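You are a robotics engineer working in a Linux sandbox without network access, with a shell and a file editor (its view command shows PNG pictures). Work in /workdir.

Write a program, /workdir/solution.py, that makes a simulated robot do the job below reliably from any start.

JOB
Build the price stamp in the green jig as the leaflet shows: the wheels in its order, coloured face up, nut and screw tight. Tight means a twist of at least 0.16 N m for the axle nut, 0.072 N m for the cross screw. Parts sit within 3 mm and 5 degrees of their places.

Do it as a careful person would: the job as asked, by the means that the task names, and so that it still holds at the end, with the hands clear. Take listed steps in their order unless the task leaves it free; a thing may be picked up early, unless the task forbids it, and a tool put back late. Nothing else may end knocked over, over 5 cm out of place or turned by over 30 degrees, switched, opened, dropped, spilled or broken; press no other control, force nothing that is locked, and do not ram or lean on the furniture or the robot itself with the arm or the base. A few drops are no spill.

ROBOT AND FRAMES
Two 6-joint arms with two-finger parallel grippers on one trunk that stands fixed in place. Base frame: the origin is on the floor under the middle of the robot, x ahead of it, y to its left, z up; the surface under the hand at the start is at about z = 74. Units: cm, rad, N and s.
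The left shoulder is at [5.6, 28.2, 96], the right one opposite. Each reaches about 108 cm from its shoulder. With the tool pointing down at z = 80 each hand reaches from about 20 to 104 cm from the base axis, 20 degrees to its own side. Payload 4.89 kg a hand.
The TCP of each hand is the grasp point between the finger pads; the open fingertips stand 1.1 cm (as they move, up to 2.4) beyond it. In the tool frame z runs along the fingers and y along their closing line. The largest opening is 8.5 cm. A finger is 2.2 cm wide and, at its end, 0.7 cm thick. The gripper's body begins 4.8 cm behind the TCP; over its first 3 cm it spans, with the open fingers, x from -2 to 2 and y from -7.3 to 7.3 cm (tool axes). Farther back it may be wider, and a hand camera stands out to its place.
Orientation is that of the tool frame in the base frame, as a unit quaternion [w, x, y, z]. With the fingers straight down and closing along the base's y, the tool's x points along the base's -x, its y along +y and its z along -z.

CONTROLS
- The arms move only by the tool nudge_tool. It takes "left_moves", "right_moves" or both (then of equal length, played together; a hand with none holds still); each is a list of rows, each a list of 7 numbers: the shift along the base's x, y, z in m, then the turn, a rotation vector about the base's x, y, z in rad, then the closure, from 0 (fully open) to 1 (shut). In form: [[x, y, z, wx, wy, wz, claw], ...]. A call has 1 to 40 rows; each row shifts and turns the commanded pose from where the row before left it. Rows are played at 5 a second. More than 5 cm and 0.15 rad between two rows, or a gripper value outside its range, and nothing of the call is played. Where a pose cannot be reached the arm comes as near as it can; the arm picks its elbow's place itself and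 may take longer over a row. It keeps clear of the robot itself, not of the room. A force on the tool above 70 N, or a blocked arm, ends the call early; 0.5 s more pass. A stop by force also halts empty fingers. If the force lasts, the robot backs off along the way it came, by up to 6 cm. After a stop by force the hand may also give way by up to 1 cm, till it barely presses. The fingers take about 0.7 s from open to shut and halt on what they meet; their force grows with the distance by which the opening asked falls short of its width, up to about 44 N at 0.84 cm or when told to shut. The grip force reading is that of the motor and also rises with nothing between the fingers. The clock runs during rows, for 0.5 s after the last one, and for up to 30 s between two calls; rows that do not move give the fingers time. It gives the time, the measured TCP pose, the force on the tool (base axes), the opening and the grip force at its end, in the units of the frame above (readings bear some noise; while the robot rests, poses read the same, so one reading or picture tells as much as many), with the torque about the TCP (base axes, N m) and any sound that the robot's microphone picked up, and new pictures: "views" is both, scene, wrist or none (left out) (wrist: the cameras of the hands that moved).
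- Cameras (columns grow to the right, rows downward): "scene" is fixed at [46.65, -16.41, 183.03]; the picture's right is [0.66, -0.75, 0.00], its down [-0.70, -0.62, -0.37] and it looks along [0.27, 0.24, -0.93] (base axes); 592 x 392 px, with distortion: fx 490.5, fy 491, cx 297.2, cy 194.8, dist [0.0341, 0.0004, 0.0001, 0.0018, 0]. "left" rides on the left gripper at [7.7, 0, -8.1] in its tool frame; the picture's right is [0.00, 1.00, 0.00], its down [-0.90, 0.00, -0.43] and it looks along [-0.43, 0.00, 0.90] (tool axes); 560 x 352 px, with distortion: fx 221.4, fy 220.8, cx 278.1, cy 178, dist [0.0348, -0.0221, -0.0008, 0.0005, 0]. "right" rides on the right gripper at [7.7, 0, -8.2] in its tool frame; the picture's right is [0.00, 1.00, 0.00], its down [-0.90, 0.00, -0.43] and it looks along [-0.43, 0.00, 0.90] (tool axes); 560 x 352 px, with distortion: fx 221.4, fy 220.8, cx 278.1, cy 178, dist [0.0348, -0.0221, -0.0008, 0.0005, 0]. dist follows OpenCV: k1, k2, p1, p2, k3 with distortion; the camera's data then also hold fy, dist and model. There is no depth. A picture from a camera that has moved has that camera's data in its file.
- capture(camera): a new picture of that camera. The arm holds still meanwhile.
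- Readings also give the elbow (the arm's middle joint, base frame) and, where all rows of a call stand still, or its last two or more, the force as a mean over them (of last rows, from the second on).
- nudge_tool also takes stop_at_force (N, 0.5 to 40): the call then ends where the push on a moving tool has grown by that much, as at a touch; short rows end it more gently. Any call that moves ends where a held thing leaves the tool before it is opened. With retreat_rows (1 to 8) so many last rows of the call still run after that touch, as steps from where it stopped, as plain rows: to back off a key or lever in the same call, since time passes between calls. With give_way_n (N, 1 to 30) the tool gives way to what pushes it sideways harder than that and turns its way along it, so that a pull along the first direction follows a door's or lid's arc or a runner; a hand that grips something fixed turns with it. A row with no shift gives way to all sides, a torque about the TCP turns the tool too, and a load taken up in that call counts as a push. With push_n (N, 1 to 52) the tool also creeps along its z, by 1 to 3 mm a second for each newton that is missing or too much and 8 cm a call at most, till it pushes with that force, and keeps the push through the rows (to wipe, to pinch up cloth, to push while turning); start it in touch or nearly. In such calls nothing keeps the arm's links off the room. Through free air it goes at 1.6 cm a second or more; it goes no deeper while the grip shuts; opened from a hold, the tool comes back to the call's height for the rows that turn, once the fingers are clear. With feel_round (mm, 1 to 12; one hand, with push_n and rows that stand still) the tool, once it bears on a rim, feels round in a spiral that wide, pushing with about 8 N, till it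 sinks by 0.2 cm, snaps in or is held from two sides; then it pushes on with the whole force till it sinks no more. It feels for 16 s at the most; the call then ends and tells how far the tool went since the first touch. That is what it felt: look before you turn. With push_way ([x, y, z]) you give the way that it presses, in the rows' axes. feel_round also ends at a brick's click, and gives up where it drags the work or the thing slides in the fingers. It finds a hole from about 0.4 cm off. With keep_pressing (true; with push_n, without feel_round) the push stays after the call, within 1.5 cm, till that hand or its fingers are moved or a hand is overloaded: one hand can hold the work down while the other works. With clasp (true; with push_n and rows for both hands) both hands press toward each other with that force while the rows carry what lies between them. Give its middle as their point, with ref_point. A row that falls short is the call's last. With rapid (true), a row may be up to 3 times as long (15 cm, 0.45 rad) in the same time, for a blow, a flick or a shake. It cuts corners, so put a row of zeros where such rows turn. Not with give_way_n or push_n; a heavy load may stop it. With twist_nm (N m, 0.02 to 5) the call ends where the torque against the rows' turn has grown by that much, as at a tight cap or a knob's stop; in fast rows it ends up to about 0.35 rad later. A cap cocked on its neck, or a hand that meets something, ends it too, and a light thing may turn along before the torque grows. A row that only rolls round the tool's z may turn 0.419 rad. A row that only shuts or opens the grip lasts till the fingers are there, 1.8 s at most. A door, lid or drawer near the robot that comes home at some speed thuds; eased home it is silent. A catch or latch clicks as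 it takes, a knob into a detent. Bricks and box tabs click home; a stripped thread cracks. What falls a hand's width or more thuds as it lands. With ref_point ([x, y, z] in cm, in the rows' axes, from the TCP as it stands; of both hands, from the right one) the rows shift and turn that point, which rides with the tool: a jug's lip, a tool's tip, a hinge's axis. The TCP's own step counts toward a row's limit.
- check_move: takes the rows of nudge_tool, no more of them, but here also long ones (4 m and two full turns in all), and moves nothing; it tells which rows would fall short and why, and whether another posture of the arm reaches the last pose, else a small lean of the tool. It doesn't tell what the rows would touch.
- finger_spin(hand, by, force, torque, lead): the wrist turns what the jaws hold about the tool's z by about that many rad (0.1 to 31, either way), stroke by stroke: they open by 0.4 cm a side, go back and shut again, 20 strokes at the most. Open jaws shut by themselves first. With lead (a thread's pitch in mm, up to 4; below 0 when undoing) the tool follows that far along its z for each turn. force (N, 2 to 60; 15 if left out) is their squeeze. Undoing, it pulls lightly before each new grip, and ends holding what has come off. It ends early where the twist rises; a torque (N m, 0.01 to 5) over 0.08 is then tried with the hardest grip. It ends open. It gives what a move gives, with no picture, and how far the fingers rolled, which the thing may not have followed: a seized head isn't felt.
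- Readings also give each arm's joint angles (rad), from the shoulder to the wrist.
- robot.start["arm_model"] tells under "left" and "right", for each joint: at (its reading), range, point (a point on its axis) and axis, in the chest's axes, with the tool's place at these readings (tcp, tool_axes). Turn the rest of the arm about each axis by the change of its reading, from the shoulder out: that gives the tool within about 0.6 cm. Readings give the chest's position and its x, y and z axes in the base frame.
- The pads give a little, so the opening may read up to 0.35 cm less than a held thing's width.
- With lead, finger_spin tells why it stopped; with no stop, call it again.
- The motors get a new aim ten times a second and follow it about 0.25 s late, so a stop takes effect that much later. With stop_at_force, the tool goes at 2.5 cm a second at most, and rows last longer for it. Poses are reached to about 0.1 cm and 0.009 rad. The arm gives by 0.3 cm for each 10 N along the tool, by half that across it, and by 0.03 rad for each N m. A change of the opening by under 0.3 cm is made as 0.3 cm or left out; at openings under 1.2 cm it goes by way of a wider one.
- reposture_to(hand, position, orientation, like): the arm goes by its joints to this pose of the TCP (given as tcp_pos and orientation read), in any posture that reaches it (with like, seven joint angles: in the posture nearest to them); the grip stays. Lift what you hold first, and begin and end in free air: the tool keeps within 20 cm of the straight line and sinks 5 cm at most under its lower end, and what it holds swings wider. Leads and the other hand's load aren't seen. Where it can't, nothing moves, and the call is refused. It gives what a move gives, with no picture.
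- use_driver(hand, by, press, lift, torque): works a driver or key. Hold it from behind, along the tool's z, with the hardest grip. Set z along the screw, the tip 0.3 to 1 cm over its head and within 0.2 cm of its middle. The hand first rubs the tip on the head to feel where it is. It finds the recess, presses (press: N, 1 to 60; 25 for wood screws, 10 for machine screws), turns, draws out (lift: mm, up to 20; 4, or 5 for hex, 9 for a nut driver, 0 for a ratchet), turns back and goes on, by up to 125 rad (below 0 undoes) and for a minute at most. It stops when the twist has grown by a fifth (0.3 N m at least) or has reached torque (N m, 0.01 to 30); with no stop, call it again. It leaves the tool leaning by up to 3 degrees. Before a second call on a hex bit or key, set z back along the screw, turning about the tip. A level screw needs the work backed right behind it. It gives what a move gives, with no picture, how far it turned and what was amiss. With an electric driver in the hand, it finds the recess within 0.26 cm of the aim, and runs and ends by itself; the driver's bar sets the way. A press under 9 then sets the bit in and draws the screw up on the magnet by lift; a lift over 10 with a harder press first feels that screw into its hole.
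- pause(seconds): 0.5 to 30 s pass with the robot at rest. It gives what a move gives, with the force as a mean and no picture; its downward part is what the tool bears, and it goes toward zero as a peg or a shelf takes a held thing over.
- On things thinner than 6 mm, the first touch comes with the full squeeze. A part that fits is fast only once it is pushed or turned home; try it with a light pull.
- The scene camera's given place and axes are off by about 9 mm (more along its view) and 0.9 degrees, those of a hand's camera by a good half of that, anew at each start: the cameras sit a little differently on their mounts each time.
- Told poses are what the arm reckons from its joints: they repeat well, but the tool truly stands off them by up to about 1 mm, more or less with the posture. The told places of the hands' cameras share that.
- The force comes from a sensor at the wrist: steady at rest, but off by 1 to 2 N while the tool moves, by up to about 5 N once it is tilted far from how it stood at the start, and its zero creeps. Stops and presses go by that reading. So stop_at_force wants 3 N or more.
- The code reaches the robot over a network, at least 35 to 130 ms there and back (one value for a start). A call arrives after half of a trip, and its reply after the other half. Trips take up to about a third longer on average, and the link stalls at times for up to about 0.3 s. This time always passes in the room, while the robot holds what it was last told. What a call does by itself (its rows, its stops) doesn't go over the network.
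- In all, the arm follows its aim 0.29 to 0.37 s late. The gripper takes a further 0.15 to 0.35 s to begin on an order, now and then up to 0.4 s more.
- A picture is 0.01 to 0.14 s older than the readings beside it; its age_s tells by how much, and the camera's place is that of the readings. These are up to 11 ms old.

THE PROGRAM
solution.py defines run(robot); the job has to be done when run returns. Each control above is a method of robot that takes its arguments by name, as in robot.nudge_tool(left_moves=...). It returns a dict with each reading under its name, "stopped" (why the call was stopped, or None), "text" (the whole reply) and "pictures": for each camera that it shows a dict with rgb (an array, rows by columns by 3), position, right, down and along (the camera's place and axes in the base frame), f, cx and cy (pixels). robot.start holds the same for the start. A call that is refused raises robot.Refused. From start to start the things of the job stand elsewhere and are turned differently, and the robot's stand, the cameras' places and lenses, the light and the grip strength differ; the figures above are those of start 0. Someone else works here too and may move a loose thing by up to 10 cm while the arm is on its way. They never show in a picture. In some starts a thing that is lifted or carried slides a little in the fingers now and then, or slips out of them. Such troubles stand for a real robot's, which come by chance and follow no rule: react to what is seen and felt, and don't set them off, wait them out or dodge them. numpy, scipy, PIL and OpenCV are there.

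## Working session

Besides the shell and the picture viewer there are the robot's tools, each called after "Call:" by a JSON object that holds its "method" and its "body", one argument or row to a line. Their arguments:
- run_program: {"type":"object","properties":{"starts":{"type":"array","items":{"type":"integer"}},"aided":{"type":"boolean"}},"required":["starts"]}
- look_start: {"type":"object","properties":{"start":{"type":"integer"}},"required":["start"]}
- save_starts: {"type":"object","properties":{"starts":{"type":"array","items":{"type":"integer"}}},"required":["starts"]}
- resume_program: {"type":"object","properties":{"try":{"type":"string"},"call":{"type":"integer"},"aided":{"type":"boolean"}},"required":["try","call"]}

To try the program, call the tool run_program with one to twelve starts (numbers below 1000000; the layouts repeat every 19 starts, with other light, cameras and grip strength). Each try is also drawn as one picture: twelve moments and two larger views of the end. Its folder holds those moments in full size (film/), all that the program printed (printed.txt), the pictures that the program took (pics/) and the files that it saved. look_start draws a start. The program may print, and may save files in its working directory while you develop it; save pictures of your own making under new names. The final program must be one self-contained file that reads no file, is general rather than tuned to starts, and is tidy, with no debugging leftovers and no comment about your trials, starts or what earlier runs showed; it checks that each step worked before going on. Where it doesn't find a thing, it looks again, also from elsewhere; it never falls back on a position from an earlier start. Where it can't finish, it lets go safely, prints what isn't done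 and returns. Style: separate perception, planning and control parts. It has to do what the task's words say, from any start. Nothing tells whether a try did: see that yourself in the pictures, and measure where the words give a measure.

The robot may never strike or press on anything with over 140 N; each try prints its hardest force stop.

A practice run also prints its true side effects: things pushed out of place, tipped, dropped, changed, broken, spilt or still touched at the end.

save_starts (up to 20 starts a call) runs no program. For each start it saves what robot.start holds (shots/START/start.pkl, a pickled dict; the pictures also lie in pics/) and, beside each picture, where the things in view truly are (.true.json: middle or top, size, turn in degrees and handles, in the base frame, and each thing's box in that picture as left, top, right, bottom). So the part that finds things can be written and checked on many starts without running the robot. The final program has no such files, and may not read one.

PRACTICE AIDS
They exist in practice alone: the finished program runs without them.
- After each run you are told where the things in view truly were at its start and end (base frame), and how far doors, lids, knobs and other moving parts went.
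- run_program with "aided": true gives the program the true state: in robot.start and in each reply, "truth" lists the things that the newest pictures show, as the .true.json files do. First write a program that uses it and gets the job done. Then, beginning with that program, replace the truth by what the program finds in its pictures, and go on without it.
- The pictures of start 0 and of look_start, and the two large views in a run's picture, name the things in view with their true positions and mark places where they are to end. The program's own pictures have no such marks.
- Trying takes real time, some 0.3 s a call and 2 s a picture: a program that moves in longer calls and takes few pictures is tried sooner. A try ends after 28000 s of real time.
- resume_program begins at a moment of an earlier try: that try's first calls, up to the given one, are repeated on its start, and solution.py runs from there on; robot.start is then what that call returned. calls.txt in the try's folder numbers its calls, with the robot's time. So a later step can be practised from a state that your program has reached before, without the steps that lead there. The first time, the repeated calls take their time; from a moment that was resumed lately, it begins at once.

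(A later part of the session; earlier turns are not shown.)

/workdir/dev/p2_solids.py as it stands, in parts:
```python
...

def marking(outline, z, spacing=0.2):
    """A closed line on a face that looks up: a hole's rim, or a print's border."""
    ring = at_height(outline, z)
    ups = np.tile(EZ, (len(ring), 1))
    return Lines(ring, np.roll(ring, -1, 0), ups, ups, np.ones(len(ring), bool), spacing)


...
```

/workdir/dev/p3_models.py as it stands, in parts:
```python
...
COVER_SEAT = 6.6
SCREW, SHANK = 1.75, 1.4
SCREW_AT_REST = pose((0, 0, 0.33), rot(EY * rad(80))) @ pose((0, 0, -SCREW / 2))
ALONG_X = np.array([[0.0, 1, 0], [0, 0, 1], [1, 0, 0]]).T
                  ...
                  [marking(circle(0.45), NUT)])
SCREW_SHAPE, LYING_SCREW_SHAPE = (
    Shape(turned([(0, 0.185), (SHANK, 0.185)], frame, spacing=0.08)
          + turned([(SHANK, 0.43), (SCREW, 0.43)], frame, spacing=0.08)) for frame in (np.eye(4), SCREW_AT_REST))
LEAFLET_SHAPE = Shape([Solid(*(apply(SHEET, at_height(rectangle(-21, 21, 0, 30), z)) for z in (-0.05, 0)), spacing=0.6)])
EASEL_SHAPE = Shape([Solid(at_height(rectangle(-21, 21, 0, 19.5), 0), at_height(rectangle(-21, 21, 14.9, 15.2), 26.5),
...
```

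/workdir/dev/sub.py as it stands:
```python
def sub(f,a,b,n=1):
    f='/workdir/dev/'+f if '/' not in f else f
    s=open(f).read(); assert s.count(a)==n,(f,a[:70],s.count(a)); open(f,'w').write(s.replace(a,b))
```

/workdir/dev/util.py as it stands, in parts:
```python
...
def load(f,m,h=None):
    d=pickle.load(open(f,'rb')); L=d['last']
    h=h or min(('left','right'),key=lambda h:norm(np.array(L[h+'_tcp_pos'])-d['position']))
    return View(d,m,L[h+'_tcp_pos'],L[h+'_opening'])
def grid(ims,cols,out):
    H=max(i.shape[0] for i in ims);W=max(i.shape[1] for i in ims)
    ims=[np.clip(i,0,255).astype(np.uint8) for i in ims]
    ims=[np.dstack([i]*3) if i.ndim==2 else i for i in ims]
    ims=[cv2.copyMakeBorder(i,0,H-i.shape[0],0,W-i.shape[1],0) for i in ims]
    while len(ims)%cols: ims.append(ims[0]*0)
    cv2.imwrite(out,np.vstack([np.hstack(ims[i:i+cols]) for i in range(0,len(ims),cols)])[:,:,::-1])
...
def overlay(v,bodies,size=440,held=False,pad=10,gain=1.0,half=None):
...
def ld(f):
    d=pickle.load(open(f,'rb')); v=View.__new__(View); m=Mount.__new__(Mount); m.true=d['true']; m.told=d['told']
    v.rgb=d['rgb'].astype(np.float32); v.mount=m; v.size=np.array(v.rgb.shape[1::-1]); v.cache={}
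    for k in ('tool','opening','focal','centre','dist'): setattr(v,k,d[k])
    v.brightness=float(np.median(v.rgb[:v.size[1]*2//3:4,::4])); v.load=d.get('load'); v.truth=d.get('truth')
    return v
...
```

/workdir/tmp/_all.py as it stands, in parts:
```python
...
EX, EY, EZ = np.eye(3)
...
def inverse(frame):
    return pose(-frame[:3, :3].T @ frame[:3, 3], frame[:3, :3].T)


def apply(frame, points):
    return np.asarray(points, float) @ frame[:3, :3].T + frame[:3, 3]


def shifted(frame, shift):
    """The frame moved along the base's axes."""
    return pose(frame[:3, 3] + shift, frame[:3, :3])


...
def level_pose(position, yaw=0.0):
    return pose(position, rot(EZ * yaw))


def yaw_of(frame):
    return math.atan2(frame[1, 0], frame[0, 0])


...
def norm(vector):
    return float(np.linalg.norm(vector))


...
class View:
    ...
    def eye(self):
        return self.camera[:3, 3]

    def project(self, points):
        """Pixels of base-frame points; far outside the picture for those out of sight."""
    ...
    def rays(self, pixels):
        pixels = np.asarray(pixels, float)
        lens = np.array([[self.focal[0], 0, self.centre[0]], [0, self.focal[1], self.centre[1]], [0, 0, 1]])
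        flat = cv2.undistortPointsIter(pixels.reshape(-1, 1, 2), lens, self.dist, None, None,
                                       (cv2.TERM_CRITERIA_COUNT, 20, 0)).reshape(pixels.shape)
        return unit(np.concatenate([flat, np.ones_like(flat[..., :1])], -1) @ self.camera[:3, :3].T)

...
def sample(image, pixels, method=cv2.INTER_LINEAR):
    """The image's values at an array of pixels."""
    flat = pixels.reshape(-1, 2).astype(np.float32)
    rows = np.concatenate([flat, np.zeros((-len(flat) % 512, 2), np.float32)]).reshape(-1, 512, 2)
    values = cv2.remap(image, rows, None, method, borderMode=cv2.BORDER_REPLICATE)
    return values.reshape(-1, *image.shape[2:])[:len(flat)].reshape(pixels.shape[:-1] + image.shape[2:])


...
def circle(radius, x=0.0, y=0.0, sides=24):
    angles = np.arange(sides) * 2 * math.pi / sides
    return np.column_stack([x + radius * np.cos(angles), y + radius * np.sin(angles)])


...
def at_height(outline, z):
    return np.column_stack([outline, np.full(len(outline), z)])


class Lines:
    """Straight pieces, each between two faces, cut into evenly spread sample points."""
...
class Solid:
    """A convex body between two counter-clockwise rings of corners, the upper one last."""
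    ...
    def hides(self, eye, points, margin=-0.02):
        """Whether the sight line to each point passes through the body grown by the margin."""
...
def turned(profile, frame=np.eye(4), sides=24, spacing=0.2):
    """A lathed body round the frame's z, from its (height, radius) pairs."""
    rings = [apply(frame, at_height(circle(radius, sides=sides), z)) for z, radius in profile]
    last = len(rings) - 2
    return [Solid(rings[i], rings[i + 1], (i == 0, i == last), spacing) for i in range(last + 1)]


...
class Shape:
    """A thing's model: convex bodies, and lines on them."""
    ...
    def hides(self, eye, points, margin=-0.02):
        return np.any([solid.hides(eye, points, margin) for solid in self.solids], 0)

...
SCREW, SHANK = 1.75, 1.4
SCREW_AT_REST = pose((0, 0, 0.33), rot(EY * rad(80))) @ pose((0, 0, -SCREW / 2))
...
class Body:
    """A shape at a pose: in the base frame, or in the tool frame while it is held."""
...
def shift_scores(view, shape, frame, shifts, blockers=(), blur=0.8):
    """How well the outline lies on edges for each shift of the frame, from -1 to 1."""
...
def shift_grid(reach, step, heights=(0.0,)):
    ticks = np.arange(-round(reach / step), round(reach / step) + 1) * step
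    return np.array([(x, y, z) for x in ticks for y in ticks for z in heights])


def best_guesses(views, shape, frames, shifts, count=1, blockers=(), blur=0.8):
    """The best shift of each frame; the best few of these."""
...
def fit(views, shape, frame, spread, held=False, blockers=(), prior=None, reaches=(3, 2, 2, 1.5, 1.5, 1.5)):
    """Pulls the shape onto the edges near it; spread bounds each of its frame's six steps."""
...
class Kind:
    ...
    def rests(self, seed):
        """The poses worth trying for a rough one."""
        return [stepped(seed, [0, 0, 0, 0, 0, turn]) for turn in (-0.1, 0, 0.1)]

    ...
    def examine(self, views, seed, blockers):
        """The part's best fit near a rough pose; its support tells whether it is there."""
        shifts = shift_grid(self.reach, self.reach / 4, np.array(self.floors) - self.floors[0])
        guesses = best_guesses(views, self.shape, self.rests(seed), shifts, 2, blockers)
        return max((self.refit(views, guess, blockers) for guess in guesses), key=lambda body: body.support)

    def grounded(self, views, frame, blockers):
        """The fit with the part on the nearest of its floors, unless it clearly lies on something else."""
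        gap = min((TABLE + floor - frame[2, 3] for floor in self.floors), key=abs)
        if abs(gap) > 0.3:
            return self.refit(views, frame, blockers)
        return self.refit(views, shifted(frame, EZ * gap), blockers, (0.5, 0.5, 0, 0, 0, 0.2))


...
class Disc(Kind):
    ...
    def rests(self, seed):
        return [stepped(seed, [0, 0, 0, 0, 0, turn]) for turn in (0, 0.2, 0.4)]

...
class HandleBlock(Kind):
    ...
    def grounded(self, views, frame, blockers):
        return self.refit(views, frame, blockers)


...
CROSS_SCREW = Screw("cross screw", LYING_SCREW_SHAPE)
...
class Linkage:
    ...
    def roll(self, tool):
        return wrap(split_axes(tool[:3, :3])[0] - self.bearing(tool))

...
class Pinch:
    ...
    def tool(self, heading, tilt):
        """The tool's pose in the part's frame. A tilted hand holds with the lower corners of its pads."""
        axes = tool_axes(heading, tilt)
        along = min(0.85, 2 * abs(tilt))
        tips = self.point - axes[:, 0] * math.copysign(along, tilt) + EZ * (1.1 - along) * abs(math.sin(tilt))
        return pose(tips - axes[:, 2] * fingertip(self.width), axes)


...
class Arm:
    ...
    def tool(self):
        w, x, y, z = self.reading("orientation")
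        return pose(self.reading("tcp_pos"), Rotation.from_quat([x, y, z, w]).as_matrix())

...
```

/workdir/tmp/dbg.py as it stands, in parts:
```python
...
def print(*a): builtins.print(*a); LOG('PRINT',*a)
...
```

View /workdir/tmp/a.png

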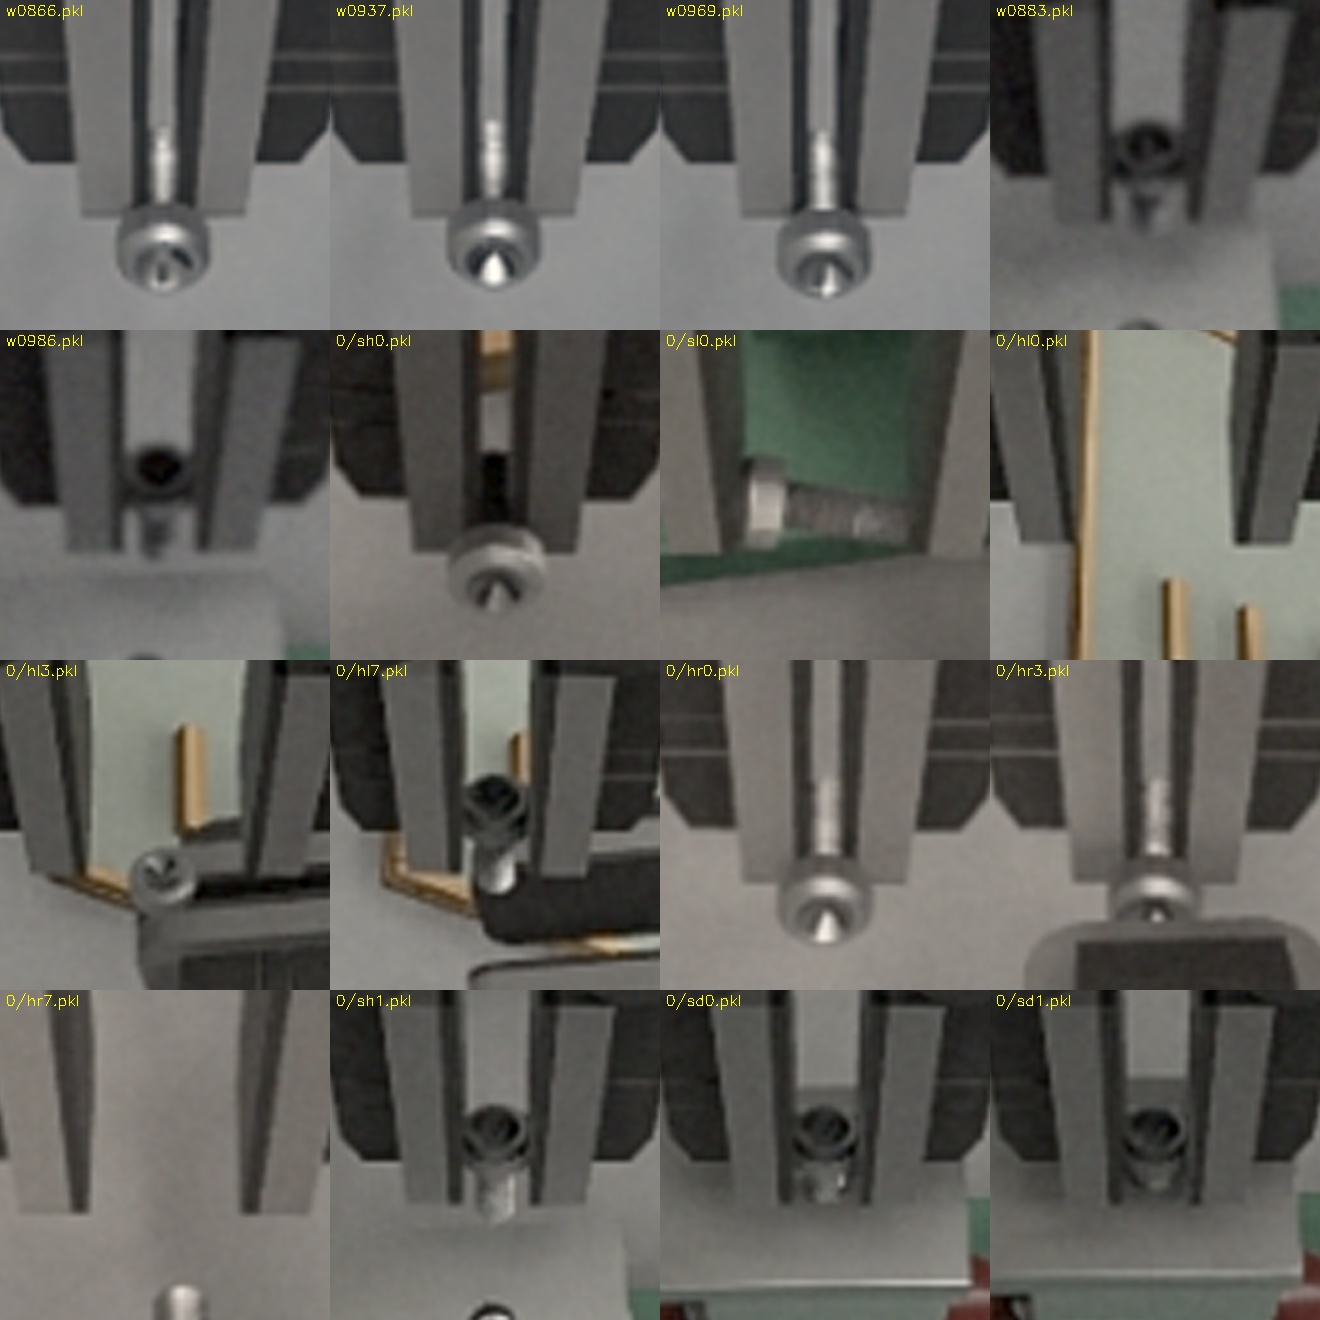

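```bash
cd /workdir; export OMP_NUM_THREADS=1 OPENBLAS_NUM_THREADS=1; cat > tmp/t35.py <<'EOF'
exec(open('/workdir/dev/util.py').read())
d=glob.glob('/workdir/runs/022*')[0]
def model(frame,p):
    R,r,h1,h2,r2,top,r3,rm=p
    sol=turned([(0,r),(SHANK,r)],frame,spacing=.08)
    rings=[apply(frame,at_height(circle(q),z)) for z,q in ((SHANK,R),(SHANK+h1,R),(SHANK+h2,r2),(SHANK+top,r3))]
    sol+=[Solid(rings[i],rings[i+1],(i==0,False),.08) for i in range(3)]
    ring=apply(frame,at_height(circle(rm),SHANK+top)); ups=np.tile(frame[:3,2],(24,1))
    return Shape(sol,[Lines(ring,np.roll(ring,-1,0),ups,ups,np.ones(24,bool),.08)])
P=[.45,.2,.2,.31,.39,.36,.28,.27]
def held(v,S,F):
    sl=np.array([(x,y,0) for x in np.arange(-.6,.61,.04) for y in np.arange(-.12,.13,.04)])
    g=best_guesses([v],S,[v.tool@F],sl@v.tool[:3,:3].T)[0]
    return fit([v],S,inverse(v.tool)@g,(.05,.05,0,0,0,0),held=True,reaches=(1.5,1.5,1.5))
R=[ld(d+'/w%04d.pkl'%n) for n in (866,937,969)]; L=[ld(d+'/w%04d.pkl'%n) for n in (883,986)]
for f in ('011_start0/sh0','011_start0/hr0'):
    v=ld('runs/%s.pkl'%f); v.load=R[0].load; R.append(v)
for f in ('011_start0/hl7','012_start0/sh1'):
    v=ld('runs/%s.pkl'%f); v.load=L[0].load; L.append(v)
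ims=[]
for vs,fr in ((R,SCREW_AT_REST),(L,np.eye(4))):
    S=model(fr,P)
    for v in vs:
        F=v.load.copy(); print(F[:3,3]); F[1,3]=0
        b=held(v,S,F); print('   ',(b.frame-F)[:3,3],'%.2f'%b.support, apply(v.tool@b.frame@fr,(0,0,.88)),[t['centre'] for t in v.truth or [] if t['name']=='cross screw'])
        ims.append(overlay(v,[b],size=330,held=True,gain=1.8,half=22))
grid(ims,3,'tmp/a.png')
EOF
python3 tmp/t35.py
```

```text
[0.824 0.01  2.577]
    [-0.     0.042  0.   ] 0.66 [50.817  1.951 87.832] [[50.8, 1.9, 87.8]]
[ 0.801 -0.11   2.52 ]
    [-0.031  0.041  0.   ] 0.72 [50.84   1.77  87.838] [[50.8, 1.8, 87.9]]
[ 0.823 -0.016  2.5  ]
    [ 0.132  0.062 -0.   ] 0.42 [50.764  2.191 87.789] [[50.7, 2.1, 87.8]]
[0.824 0.01  2.577]
    [-0.112  0.002  0.   ] 0.67 [60.924 -9.687 79.204] []
[0.824 0.01  2.577]
    [-0.051  0.008 -0.   ] 0.59 [58.082 -4.611 86.655] []
[-0.06 -0.02  3.92]
    [ 0.077  0.095 -0.002] 0.65 [71.219  9.291 83.525] [[71.2, 9.2, 83.6]]
[0.057 0.044 3.843]
    [-0.022  0.091  0.001] 0.80 [71.312  9.214 83.475] [[71.3, 9.1, 83.5]]
[-0.06 -0.02  3.92]
    [-0.049  0.002 -0.002] 0.55 [58.113 -3.415 88.718] []
[-0.06 -0.02  3.92]
    [0.009 0.037 0.   ] 0.81 [81.398  4.235 83.349] []
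```

View /workdir/tmp/a.png

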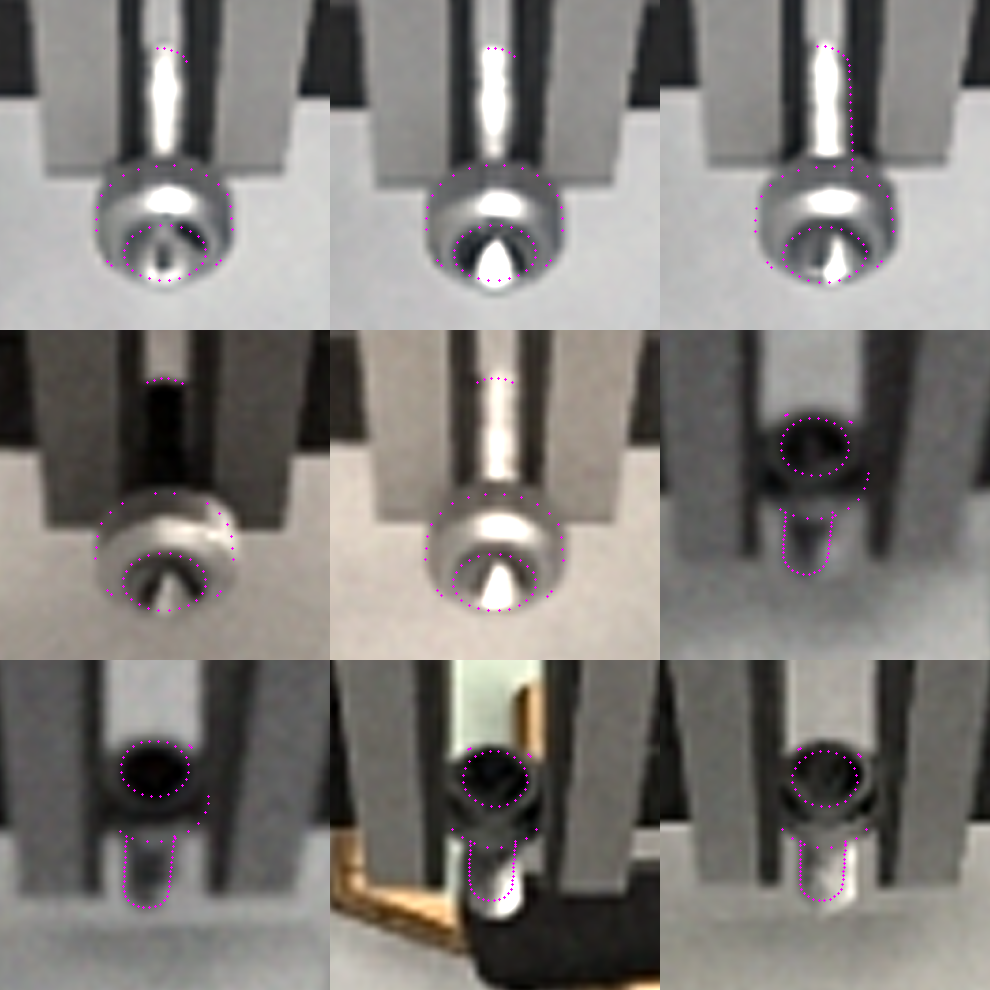

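```bash
cd /workdir; export OMP_NUM_THREADS=1 OPENBLAS_NUM_THREADS=1; python3 - <<'EOF'
exec(open('/workdir/dev/sub.py').read())
sub('dev/p2_solids.py','''def marking(outline, z, spacing=0.2):
    """A closed line on a face that looks up: a hole's rim, or a print's border."""
    ring = at_height(outline, z)
    ups = np.tile(EZ, (len(ring), 1))
    return Lines(ring, np.roll(ring, -1, 0), ups, ups, np.ones(len(ring), bool), spacing)
''','''def marking(outline, z, spacing=0.2, frame=np.eye(4)):
    """A closed line on a face that looks along the frame's z: a hole's rim, or a print's border."""
    ring = apply(frame, at_height(outline, z))
    ups = np.tile(frame[:3, 2], (len(ring), 1))
    return Lines(ring, np.roll(ring, -1, 0), ups, ups, np.ones(len(ring), bool), spacing)
''')
sub('dev/p3_models.py','''SCREW_SHAPE, LYING_SCREW_SHAPE = (
    Shape(turned([(0, 0.185), (SHANK, 0.185)], frame, spacing=0.08)
          + turned([(SHANK, 0.43), (SCREW, 0.43)], frame, spacing=0.08)) for frame in (np.eye(4), SCREW_AT_REST))
''','''SCREW_SHAPE, LYING_SCREW_SHAPE = (
    Shape(turned([(0, 0.2), (SHANK, 0.2)], frame, spacing=0.08) + turned(PAN_HEAD, frame, spacing=0.08),
          [marking(circle(0.27), SCREW, 0.08, frame)]) for frame in (np.eye(4), SCREW_AT_REST))
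''')
sub('dev/p3_models.py','SCREW, SHANK = 1.75, 1.4\n','SCREW, SHANK = 1.78, 1.42\nPAN_HEAD = [(SHANK, 0.45), (SHANK + 0.2, 0.45), (SHANK + 0.31, 0.39), (SCREW, 0.28)]\n')
EOF
cat > tmp/t36.py <<'EOF'
exec(open('/workdir/dev/util.py').read())
d=glob.glob('/workdir/runs/022*')[0]
pairs=[(675,677),(695,697),(707,709),(731,734),(737,740),(771,774),(777,780),(802,805),(808,811),(842,845),(848,851),(896,899),(918,921),(953,956)]
ims=[]; rng=np.random.default_rng(0)
K=CROSS_SCREW
for p in pairs:
    vs=[ld(d+'/w%04d.pkl'%n) for n in p]; t=[t for t in vs[1].truth if t['name']=='cross screw'][0]; c=np.array(t['centre'])
    s=''
    for k in range(3):
        seed=level_pose((*(c[:2]+rng.normal(0,.2,2)),74),0)
        b=K.grounded(vs,K.examine(vs,seed,[]).frame,[])
        e=fit(vs,K.shape,b.frame,(0,)*6,reaches=(1.5,)).support
        s+=' | %5.2f %5.2f z%.2f y%4.0f s%.2f e%.2f'%(*(b.frame[:2,3]-c[:2]),b.frame[2,3]-74,np.degrees(yaw_of(b.frame)),b.support,e)
    print(p,s)
    ims+=[overlay(v,[b],size=220,gain=1.5,half=20) for v in vs]
grid(ims,6,'tmp/a.png')
EOF
time python3 tmp/t36.py
```

```text
(675, 677)  | -0.07  0.07 z-0.00 y 175 s0.82 e0.82 | -0.07  0.07 z-0.00 y 175 s0.83 e0.81 | -0.07  0.07 z-0.00 y 175 s0.81 e0.82
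(695, 697)  | -0.06  0.00 z-0.00 y 163 s0.80 e0.79 | -0.05  0.00 z-0.00 y 163 s0.80 e0.79 | -0.05  0.00 z-0.00 y 163 s0.79 e0.80
(707, 709)  | -0.06  0.00 z0.00 y 158 s0.73 e0.73 | -0.06  0.00 z0.00 y 158 s0.74 e0.72 | -0.06 -0.02 z0.00 y 160 s0.73 e0.74
(731, 734)  |  0.33 -0.06 z-0.00 y 175 s0.38 e0.50 | -0.12  0.34 z-0.00 y 152 s0.40 e0.41 | -0.13  0.34 z-0.00 y 152 s0.41 e0.43
(737, 740)  |  0.34 -0.12 z-0.00 y 169 s0.36 e0.54 |  0.34 -0.12 z-0.00 y 169 s0.36 e0.54 |  0.34 -0.12 z-0.00 y 169 s0.36 e0.54
(771, 774)  | -0.54  0.16 z0.50 y  44 s0.37 e0.44 | -0.54  0.16 z0.50 y  44 s0.37 e0.44 |  0.01 -0.09 z-0.00 y 160 s0.41 e0.50
(777, 780)  |  0.34 -0.20 z-0.00 y 165 s0.37 e0.51 | -0.04  0.49 z-0.00 y 151 s0.44 e0.43 | -0.04  0.48 z-0.00 y 151 s0.45 e0.45
(802, 805)  | -0.10 -0.17 z0.00 y 151 s0.46 e0.51 |  0.27 -0.10 z-0.00 y 167 s0.35 e0.53 | -0.08 -0.00 z0.00 y 162 s0.47 e0.47
(808, 811)  |  0.26 -0.18 z0.00 y 162 s0.28 e0.45 | -0.19  0.39 z0.50 y -99 s0.30 e0.30 | -0.09 -0.03 z-0.00 y 160 s0.52 e0.52
(842, 845)  |  0.24 -0.03 z-0.00 y -17 s0.27 e0.38 |  0.25 -0.20 z-0.00 y 161 s0.30 e0.49 | -0.03  0.07 z0.00 y 164 s0.46 e0.49
(848, 851)  | -0.06  0.07 z0.00 y 159 s0.59 e0.60 | -0.10 -0.01 z-0.00 y 154 s0.49 e0.51 | -0.10 -0.01 z-0.00 y 154 s0.50 e0.51
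(896, 899)  | -0.05 -0.05 z-0.00 y 165 s0.56 e0.56 | -0.05 -0.05 z-0.00 y 165 s0.54 e0.55 | -0.05 -0.05 z-0.00 y 165 s0.56 e0.54
(918, 921)  | -0.07 -0.01 z-0.00 y 167 s0.53 e0.53 | -0.07 -0.01 z-0.00 y 167 s0.54 e0.52 | -0.07 -0.01 z-0.00 y 167 s0.53 e0.53
(953, 956)  | -0.20 -0.01 z0.50 y-133 s0.47 e0.47 |  0.12  0.09 z0.00 y-134 s0.44 e0.46 | -0.20 -0.01 z0.50 y-133 s0.47 e0.47
real	0m14.210s
user	0m13.913s
sys	0m0.131s
```

View /workdir/tmp/a.png

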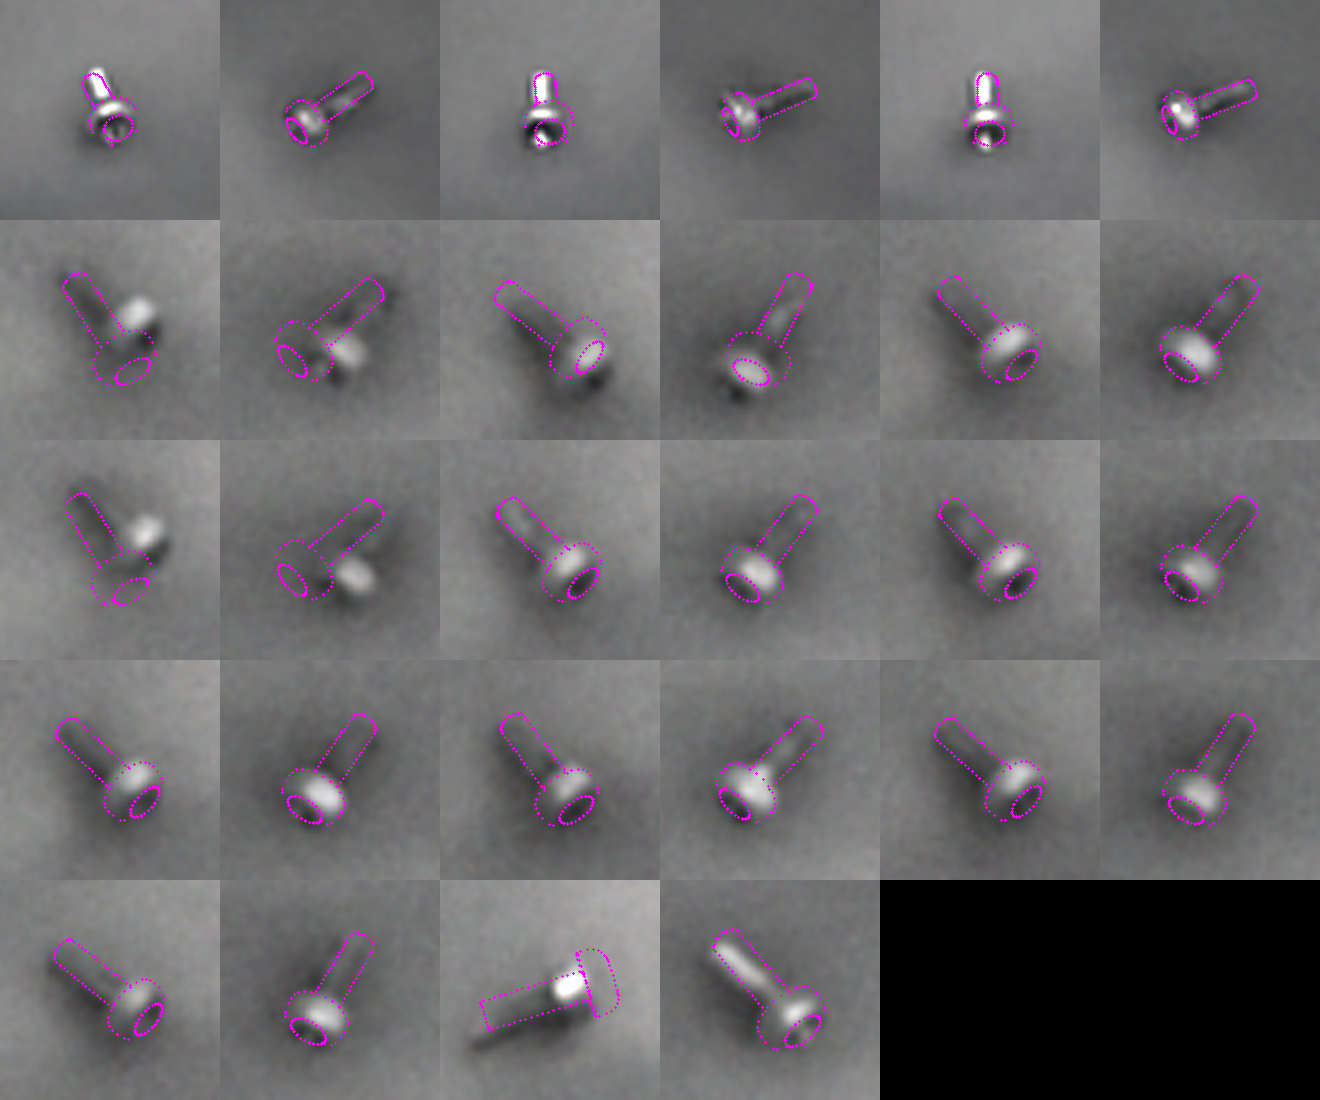

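```bash
cd /workdir; export OMP_NUM_THREADS=1 OPENBLAS_NUM_THREADS=1; cat > tmp/t37.py <<'EOF'
exec(open('/workdir/dev/util.py').read())
d=glob.glob('/workdir/runs/022*')[0]
pairs=[(675,677),(695,697),(707,709),(731,734),(737,740),(771,774),(777,780),(802,805),(808,811),(842,845),(848,851),(896,899),(918,921),(953,956)]
data=[]
for p in pairs:
    vs=[ld(d+'/w%04d.pkl'%n) for n in p]; t=[t for t in vs[1].truth if t['name']=='cross screw'][0]; data.append((vs,np.array(t['centre'])))
K=CROSS_SCREW
def detail(v,k,cap):
    if (k,cap) not in v.cache:
        g=np.clip(v.rgb.mean(2),0,255); m=cv2.medianBlur(g.astype(np.uint8),k).astype(np.float32)
        v.cache[k,cap]=np.minimum(abs(np.log((g+10)/(m+10))),cap).astype(np.float32)
    return v.cache[k,cap]
def cover(v,F,shifts,k,cap):
    c=v.project(F[:3,3]+(0,0,.33)); px=c+shift_grid(18,1)[:,:2]
    inside=px[Body(K.shape,F).hides(v.eye,v.eye+100*v.rays(px),0)]
    off=v.project(F[:3,3]+(0,0,.33)+shifts)-c
    D=detail(v,k,cap); s=sample(D,inside+off[:,None]).mean(1)
    top=np.sort(sample(D,px))[-len(inside):].mean()
    return s/top
shifts=shift_grid(.6,.1,(0,.5))
rng=np.random.default_rng(0)
pre=[]
for vs,c in data:
    seed=level_pose((*(c[:2]+rng.normal(0,.2,2)),74),0); Fs=K.rests(seed)
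    E=np.array([np.mean([shift_scores(v,K.shape,F,shifts) for v in vs],0) for F in Fs])
    C={(k,cap):np.array([np.mean([cover(v,F,shifts,k,cap) for v in vs],0) for F in Fs]) for k in (11,21) for cap in (.15,.4)}
    pre.append((Fs,E,C))
for key in pre[0][2]:
  for w in (0,1,2,100):
    out=[]
    for (vs,c),(Fs,E,C) in zip(data,pre):
        S=E+w*C[key]; i,j=np.unravel_index(S.argmax(),S.shape); F=shifted(Fs[i],shifts[j])
        out.append('%.2f/%4.0f%s'%(norm(F[:2,3]-c[:2]),np.degrees(yaw_of(F))%360,'^' if shifts[j][2] else ' '))
    print(key,w,' '.join(out))
grid([np.ascontiguousarray(cv2.resize(sample(detail(v,k,.4),v.project(c)+shift_grid(20,1)[:,:2]).reshape(41,41).T*600,(164,164),interpolation=cv2.INTER_NEAREST)) for k in (11,21) for vs,c in data[:12] for v in vs],8,'tmp/a.png')
EOF
time python3 tmp/t37.py
```

```text
(11, 0.15) 0 0.08/ 165  0.07/ 165  0.11/ 165  0.34/ 165  0.39/ 165  0.34/ 165  0.16/ 165  0.29/ 165  0.25/ 165  0.15/ 150  0.15/ 165  0.04/ 165  0.20/ 180  0.26/ 240^
(11, 0.15) 1 0.10/ 165  0.07/ 165  0.11/ 165  0.20/ 165  0.08/ 165  0.03/ 165  0.16/ 165  0.16/ 165  0.11/ 165  0.24/ 165  0.15/ 165  0.14/ 165  0.17/ 180  0.32/ 240 
(11, 0.15) 2 0.10/ 165  0.14/ 165  0.13/ 165  0.10/ 165  0.08/ 165  0.03/ 165  0.16/ 165  0.16/ 165  0.11/ 165  0.24/ 165  0.15/ 165  0.14/ 165  0.17/ 180  0.32/ 240 
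(11, 0.15) 100 0.10/ 165  0.14/ 165  0.20/ 165  0.10/ 165  0.15/ 165  0.03/ 165  0.17/ 180  0.29/ 180  0.17/ 165  0.24/ 165  0.21/ 165  0.14/ 165  0.17/ 180  0.22/ 240 
(11, 0.4) 0 0.08/ 165  0.07/ 165  0.11/ 165  0.34/ 165  0.39/ 165  0.34/ 165  0.16/ 165  0.29/ 165  0.25/ 165  0.15/ 150  0.15/ 165  0.04/ 165  0.20/ 180  0.26/ 240^
(11, 0.4) 1 0.10/ 165  0.07/ 165  0.11/ 165  0.04/ 165  0.08/ 165  0.03/ 165  0.07/ 165  0.07/ 165  0.11/ 165  0.16/ 165  0.15/ 165  0.04/ 165  0.17/ 180  0.22/ 240 
(11, 0.4) 2 0.10/ 165  0.07/ 165  0.13/ 165  0.19/ 180  0.06/ 165  0.03/ 165  0.07/ 165  0.16/ 165  0.11/ 165  0.16/ 165  0.15/ 165  0.04/ 165  0.17/ 180  0.22/ 225 
(11, 0.4) 100 0.10/ 165  0.14/ 165  0.13/ 165  0.19/ 180  0.15/ 180  0.03/ 165  0.17/ 180  0.29/ 180  0.26/ 180  0.24/ 180  0.15/ 165  0.15/ 180  0.17/ 180  0.22/ 225 
(21, 0.15) 0 0.08/ 165  0.07/ 165  0.11/ 165  0.34/ 165  0.39/ 165  0.34/ 165  0.16/ 165  0.29/ 165  0.25/ 165  0.15/ 150  0.15/ 165  0.04/ 165  0.20/ 180  0.26/ 240^
(21, 0.15) 1 0.10/ 165  0.30/ 150  0.11/ 165  0.20/ 165  0.06/ 165  0.03/ 165  0.16/ 165  0.26/ 165  0.11/ 165  0.24/ 165  0.21/ 165  0.15/ 165  0.25/ 180  0.32/ 240 
(21, 0.15) 2 0.10/ 165  0.30/ 150  0.32/ 150  0.20/ 165  0.06/ 165  0.03/ 165  0.16/ 165  0.26/ 165  0.26/ 150  0.24/ 165  0.21/ 165  0.15/ 165  0.34/ 180  0.32/ 240 
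(21, 0.15) 100 0.10/ 165  0.30/ 150  0.32/ 150  0.19/ 165  0.15/ 165  0.17/ 165  0.26/ 165  0.29/ 165  0.26/ 150  0.30/ 150  0.28/ 165  0.15/ 165  0.39/ 180  0.32/ 240 
(21, 0.4) 0 0.08/ 165  0.07/ 165  0.11/ 165  0.34/ 165  0.39/ 165  0.34/ 165  0.16/ 165  0.29/ 165  0.25/ 165  0.15/ 150  0.15/ 165  0.04/ 165  0.20/ 180  0.26/ 240^
(21, 0.4) 1 0.10/ 165  0.07/ 165  0.11/ 165  0.20/ 165  0.16/ 165  0.03/ 165  0.16/ 165  0.16/ 165  0.11/ 165  0.24/ 165  0.21/ 165  0.15/ 165  0.25/ 180  0.32/ 240 
(21, 0.4) 2 0.10/ 165  0.07/ 165  0.11/ 165  0.11/ 165  0.16/ 165  0.03/ 165  0.16/ 165  0.29/ 180  0.17/ 165  0.24/ 165  0.21/ 165  0.15/ 165  0.25/ 180  0.32/ 240 
(21, 0.4) 100 0.10/ 165  0.30/ 150  0.32/ 150  0.19/ 180  0.15/ 180  0.11/ 165  0.16/ 165  0.29/ 180  0.17/ 165  0.24/ 165  0.21/ 165  0.22/ 180  0.25/ 180  0.22/ 225 
real	0m22.303s
user	0m21.757s
sys	0m0.190s
```

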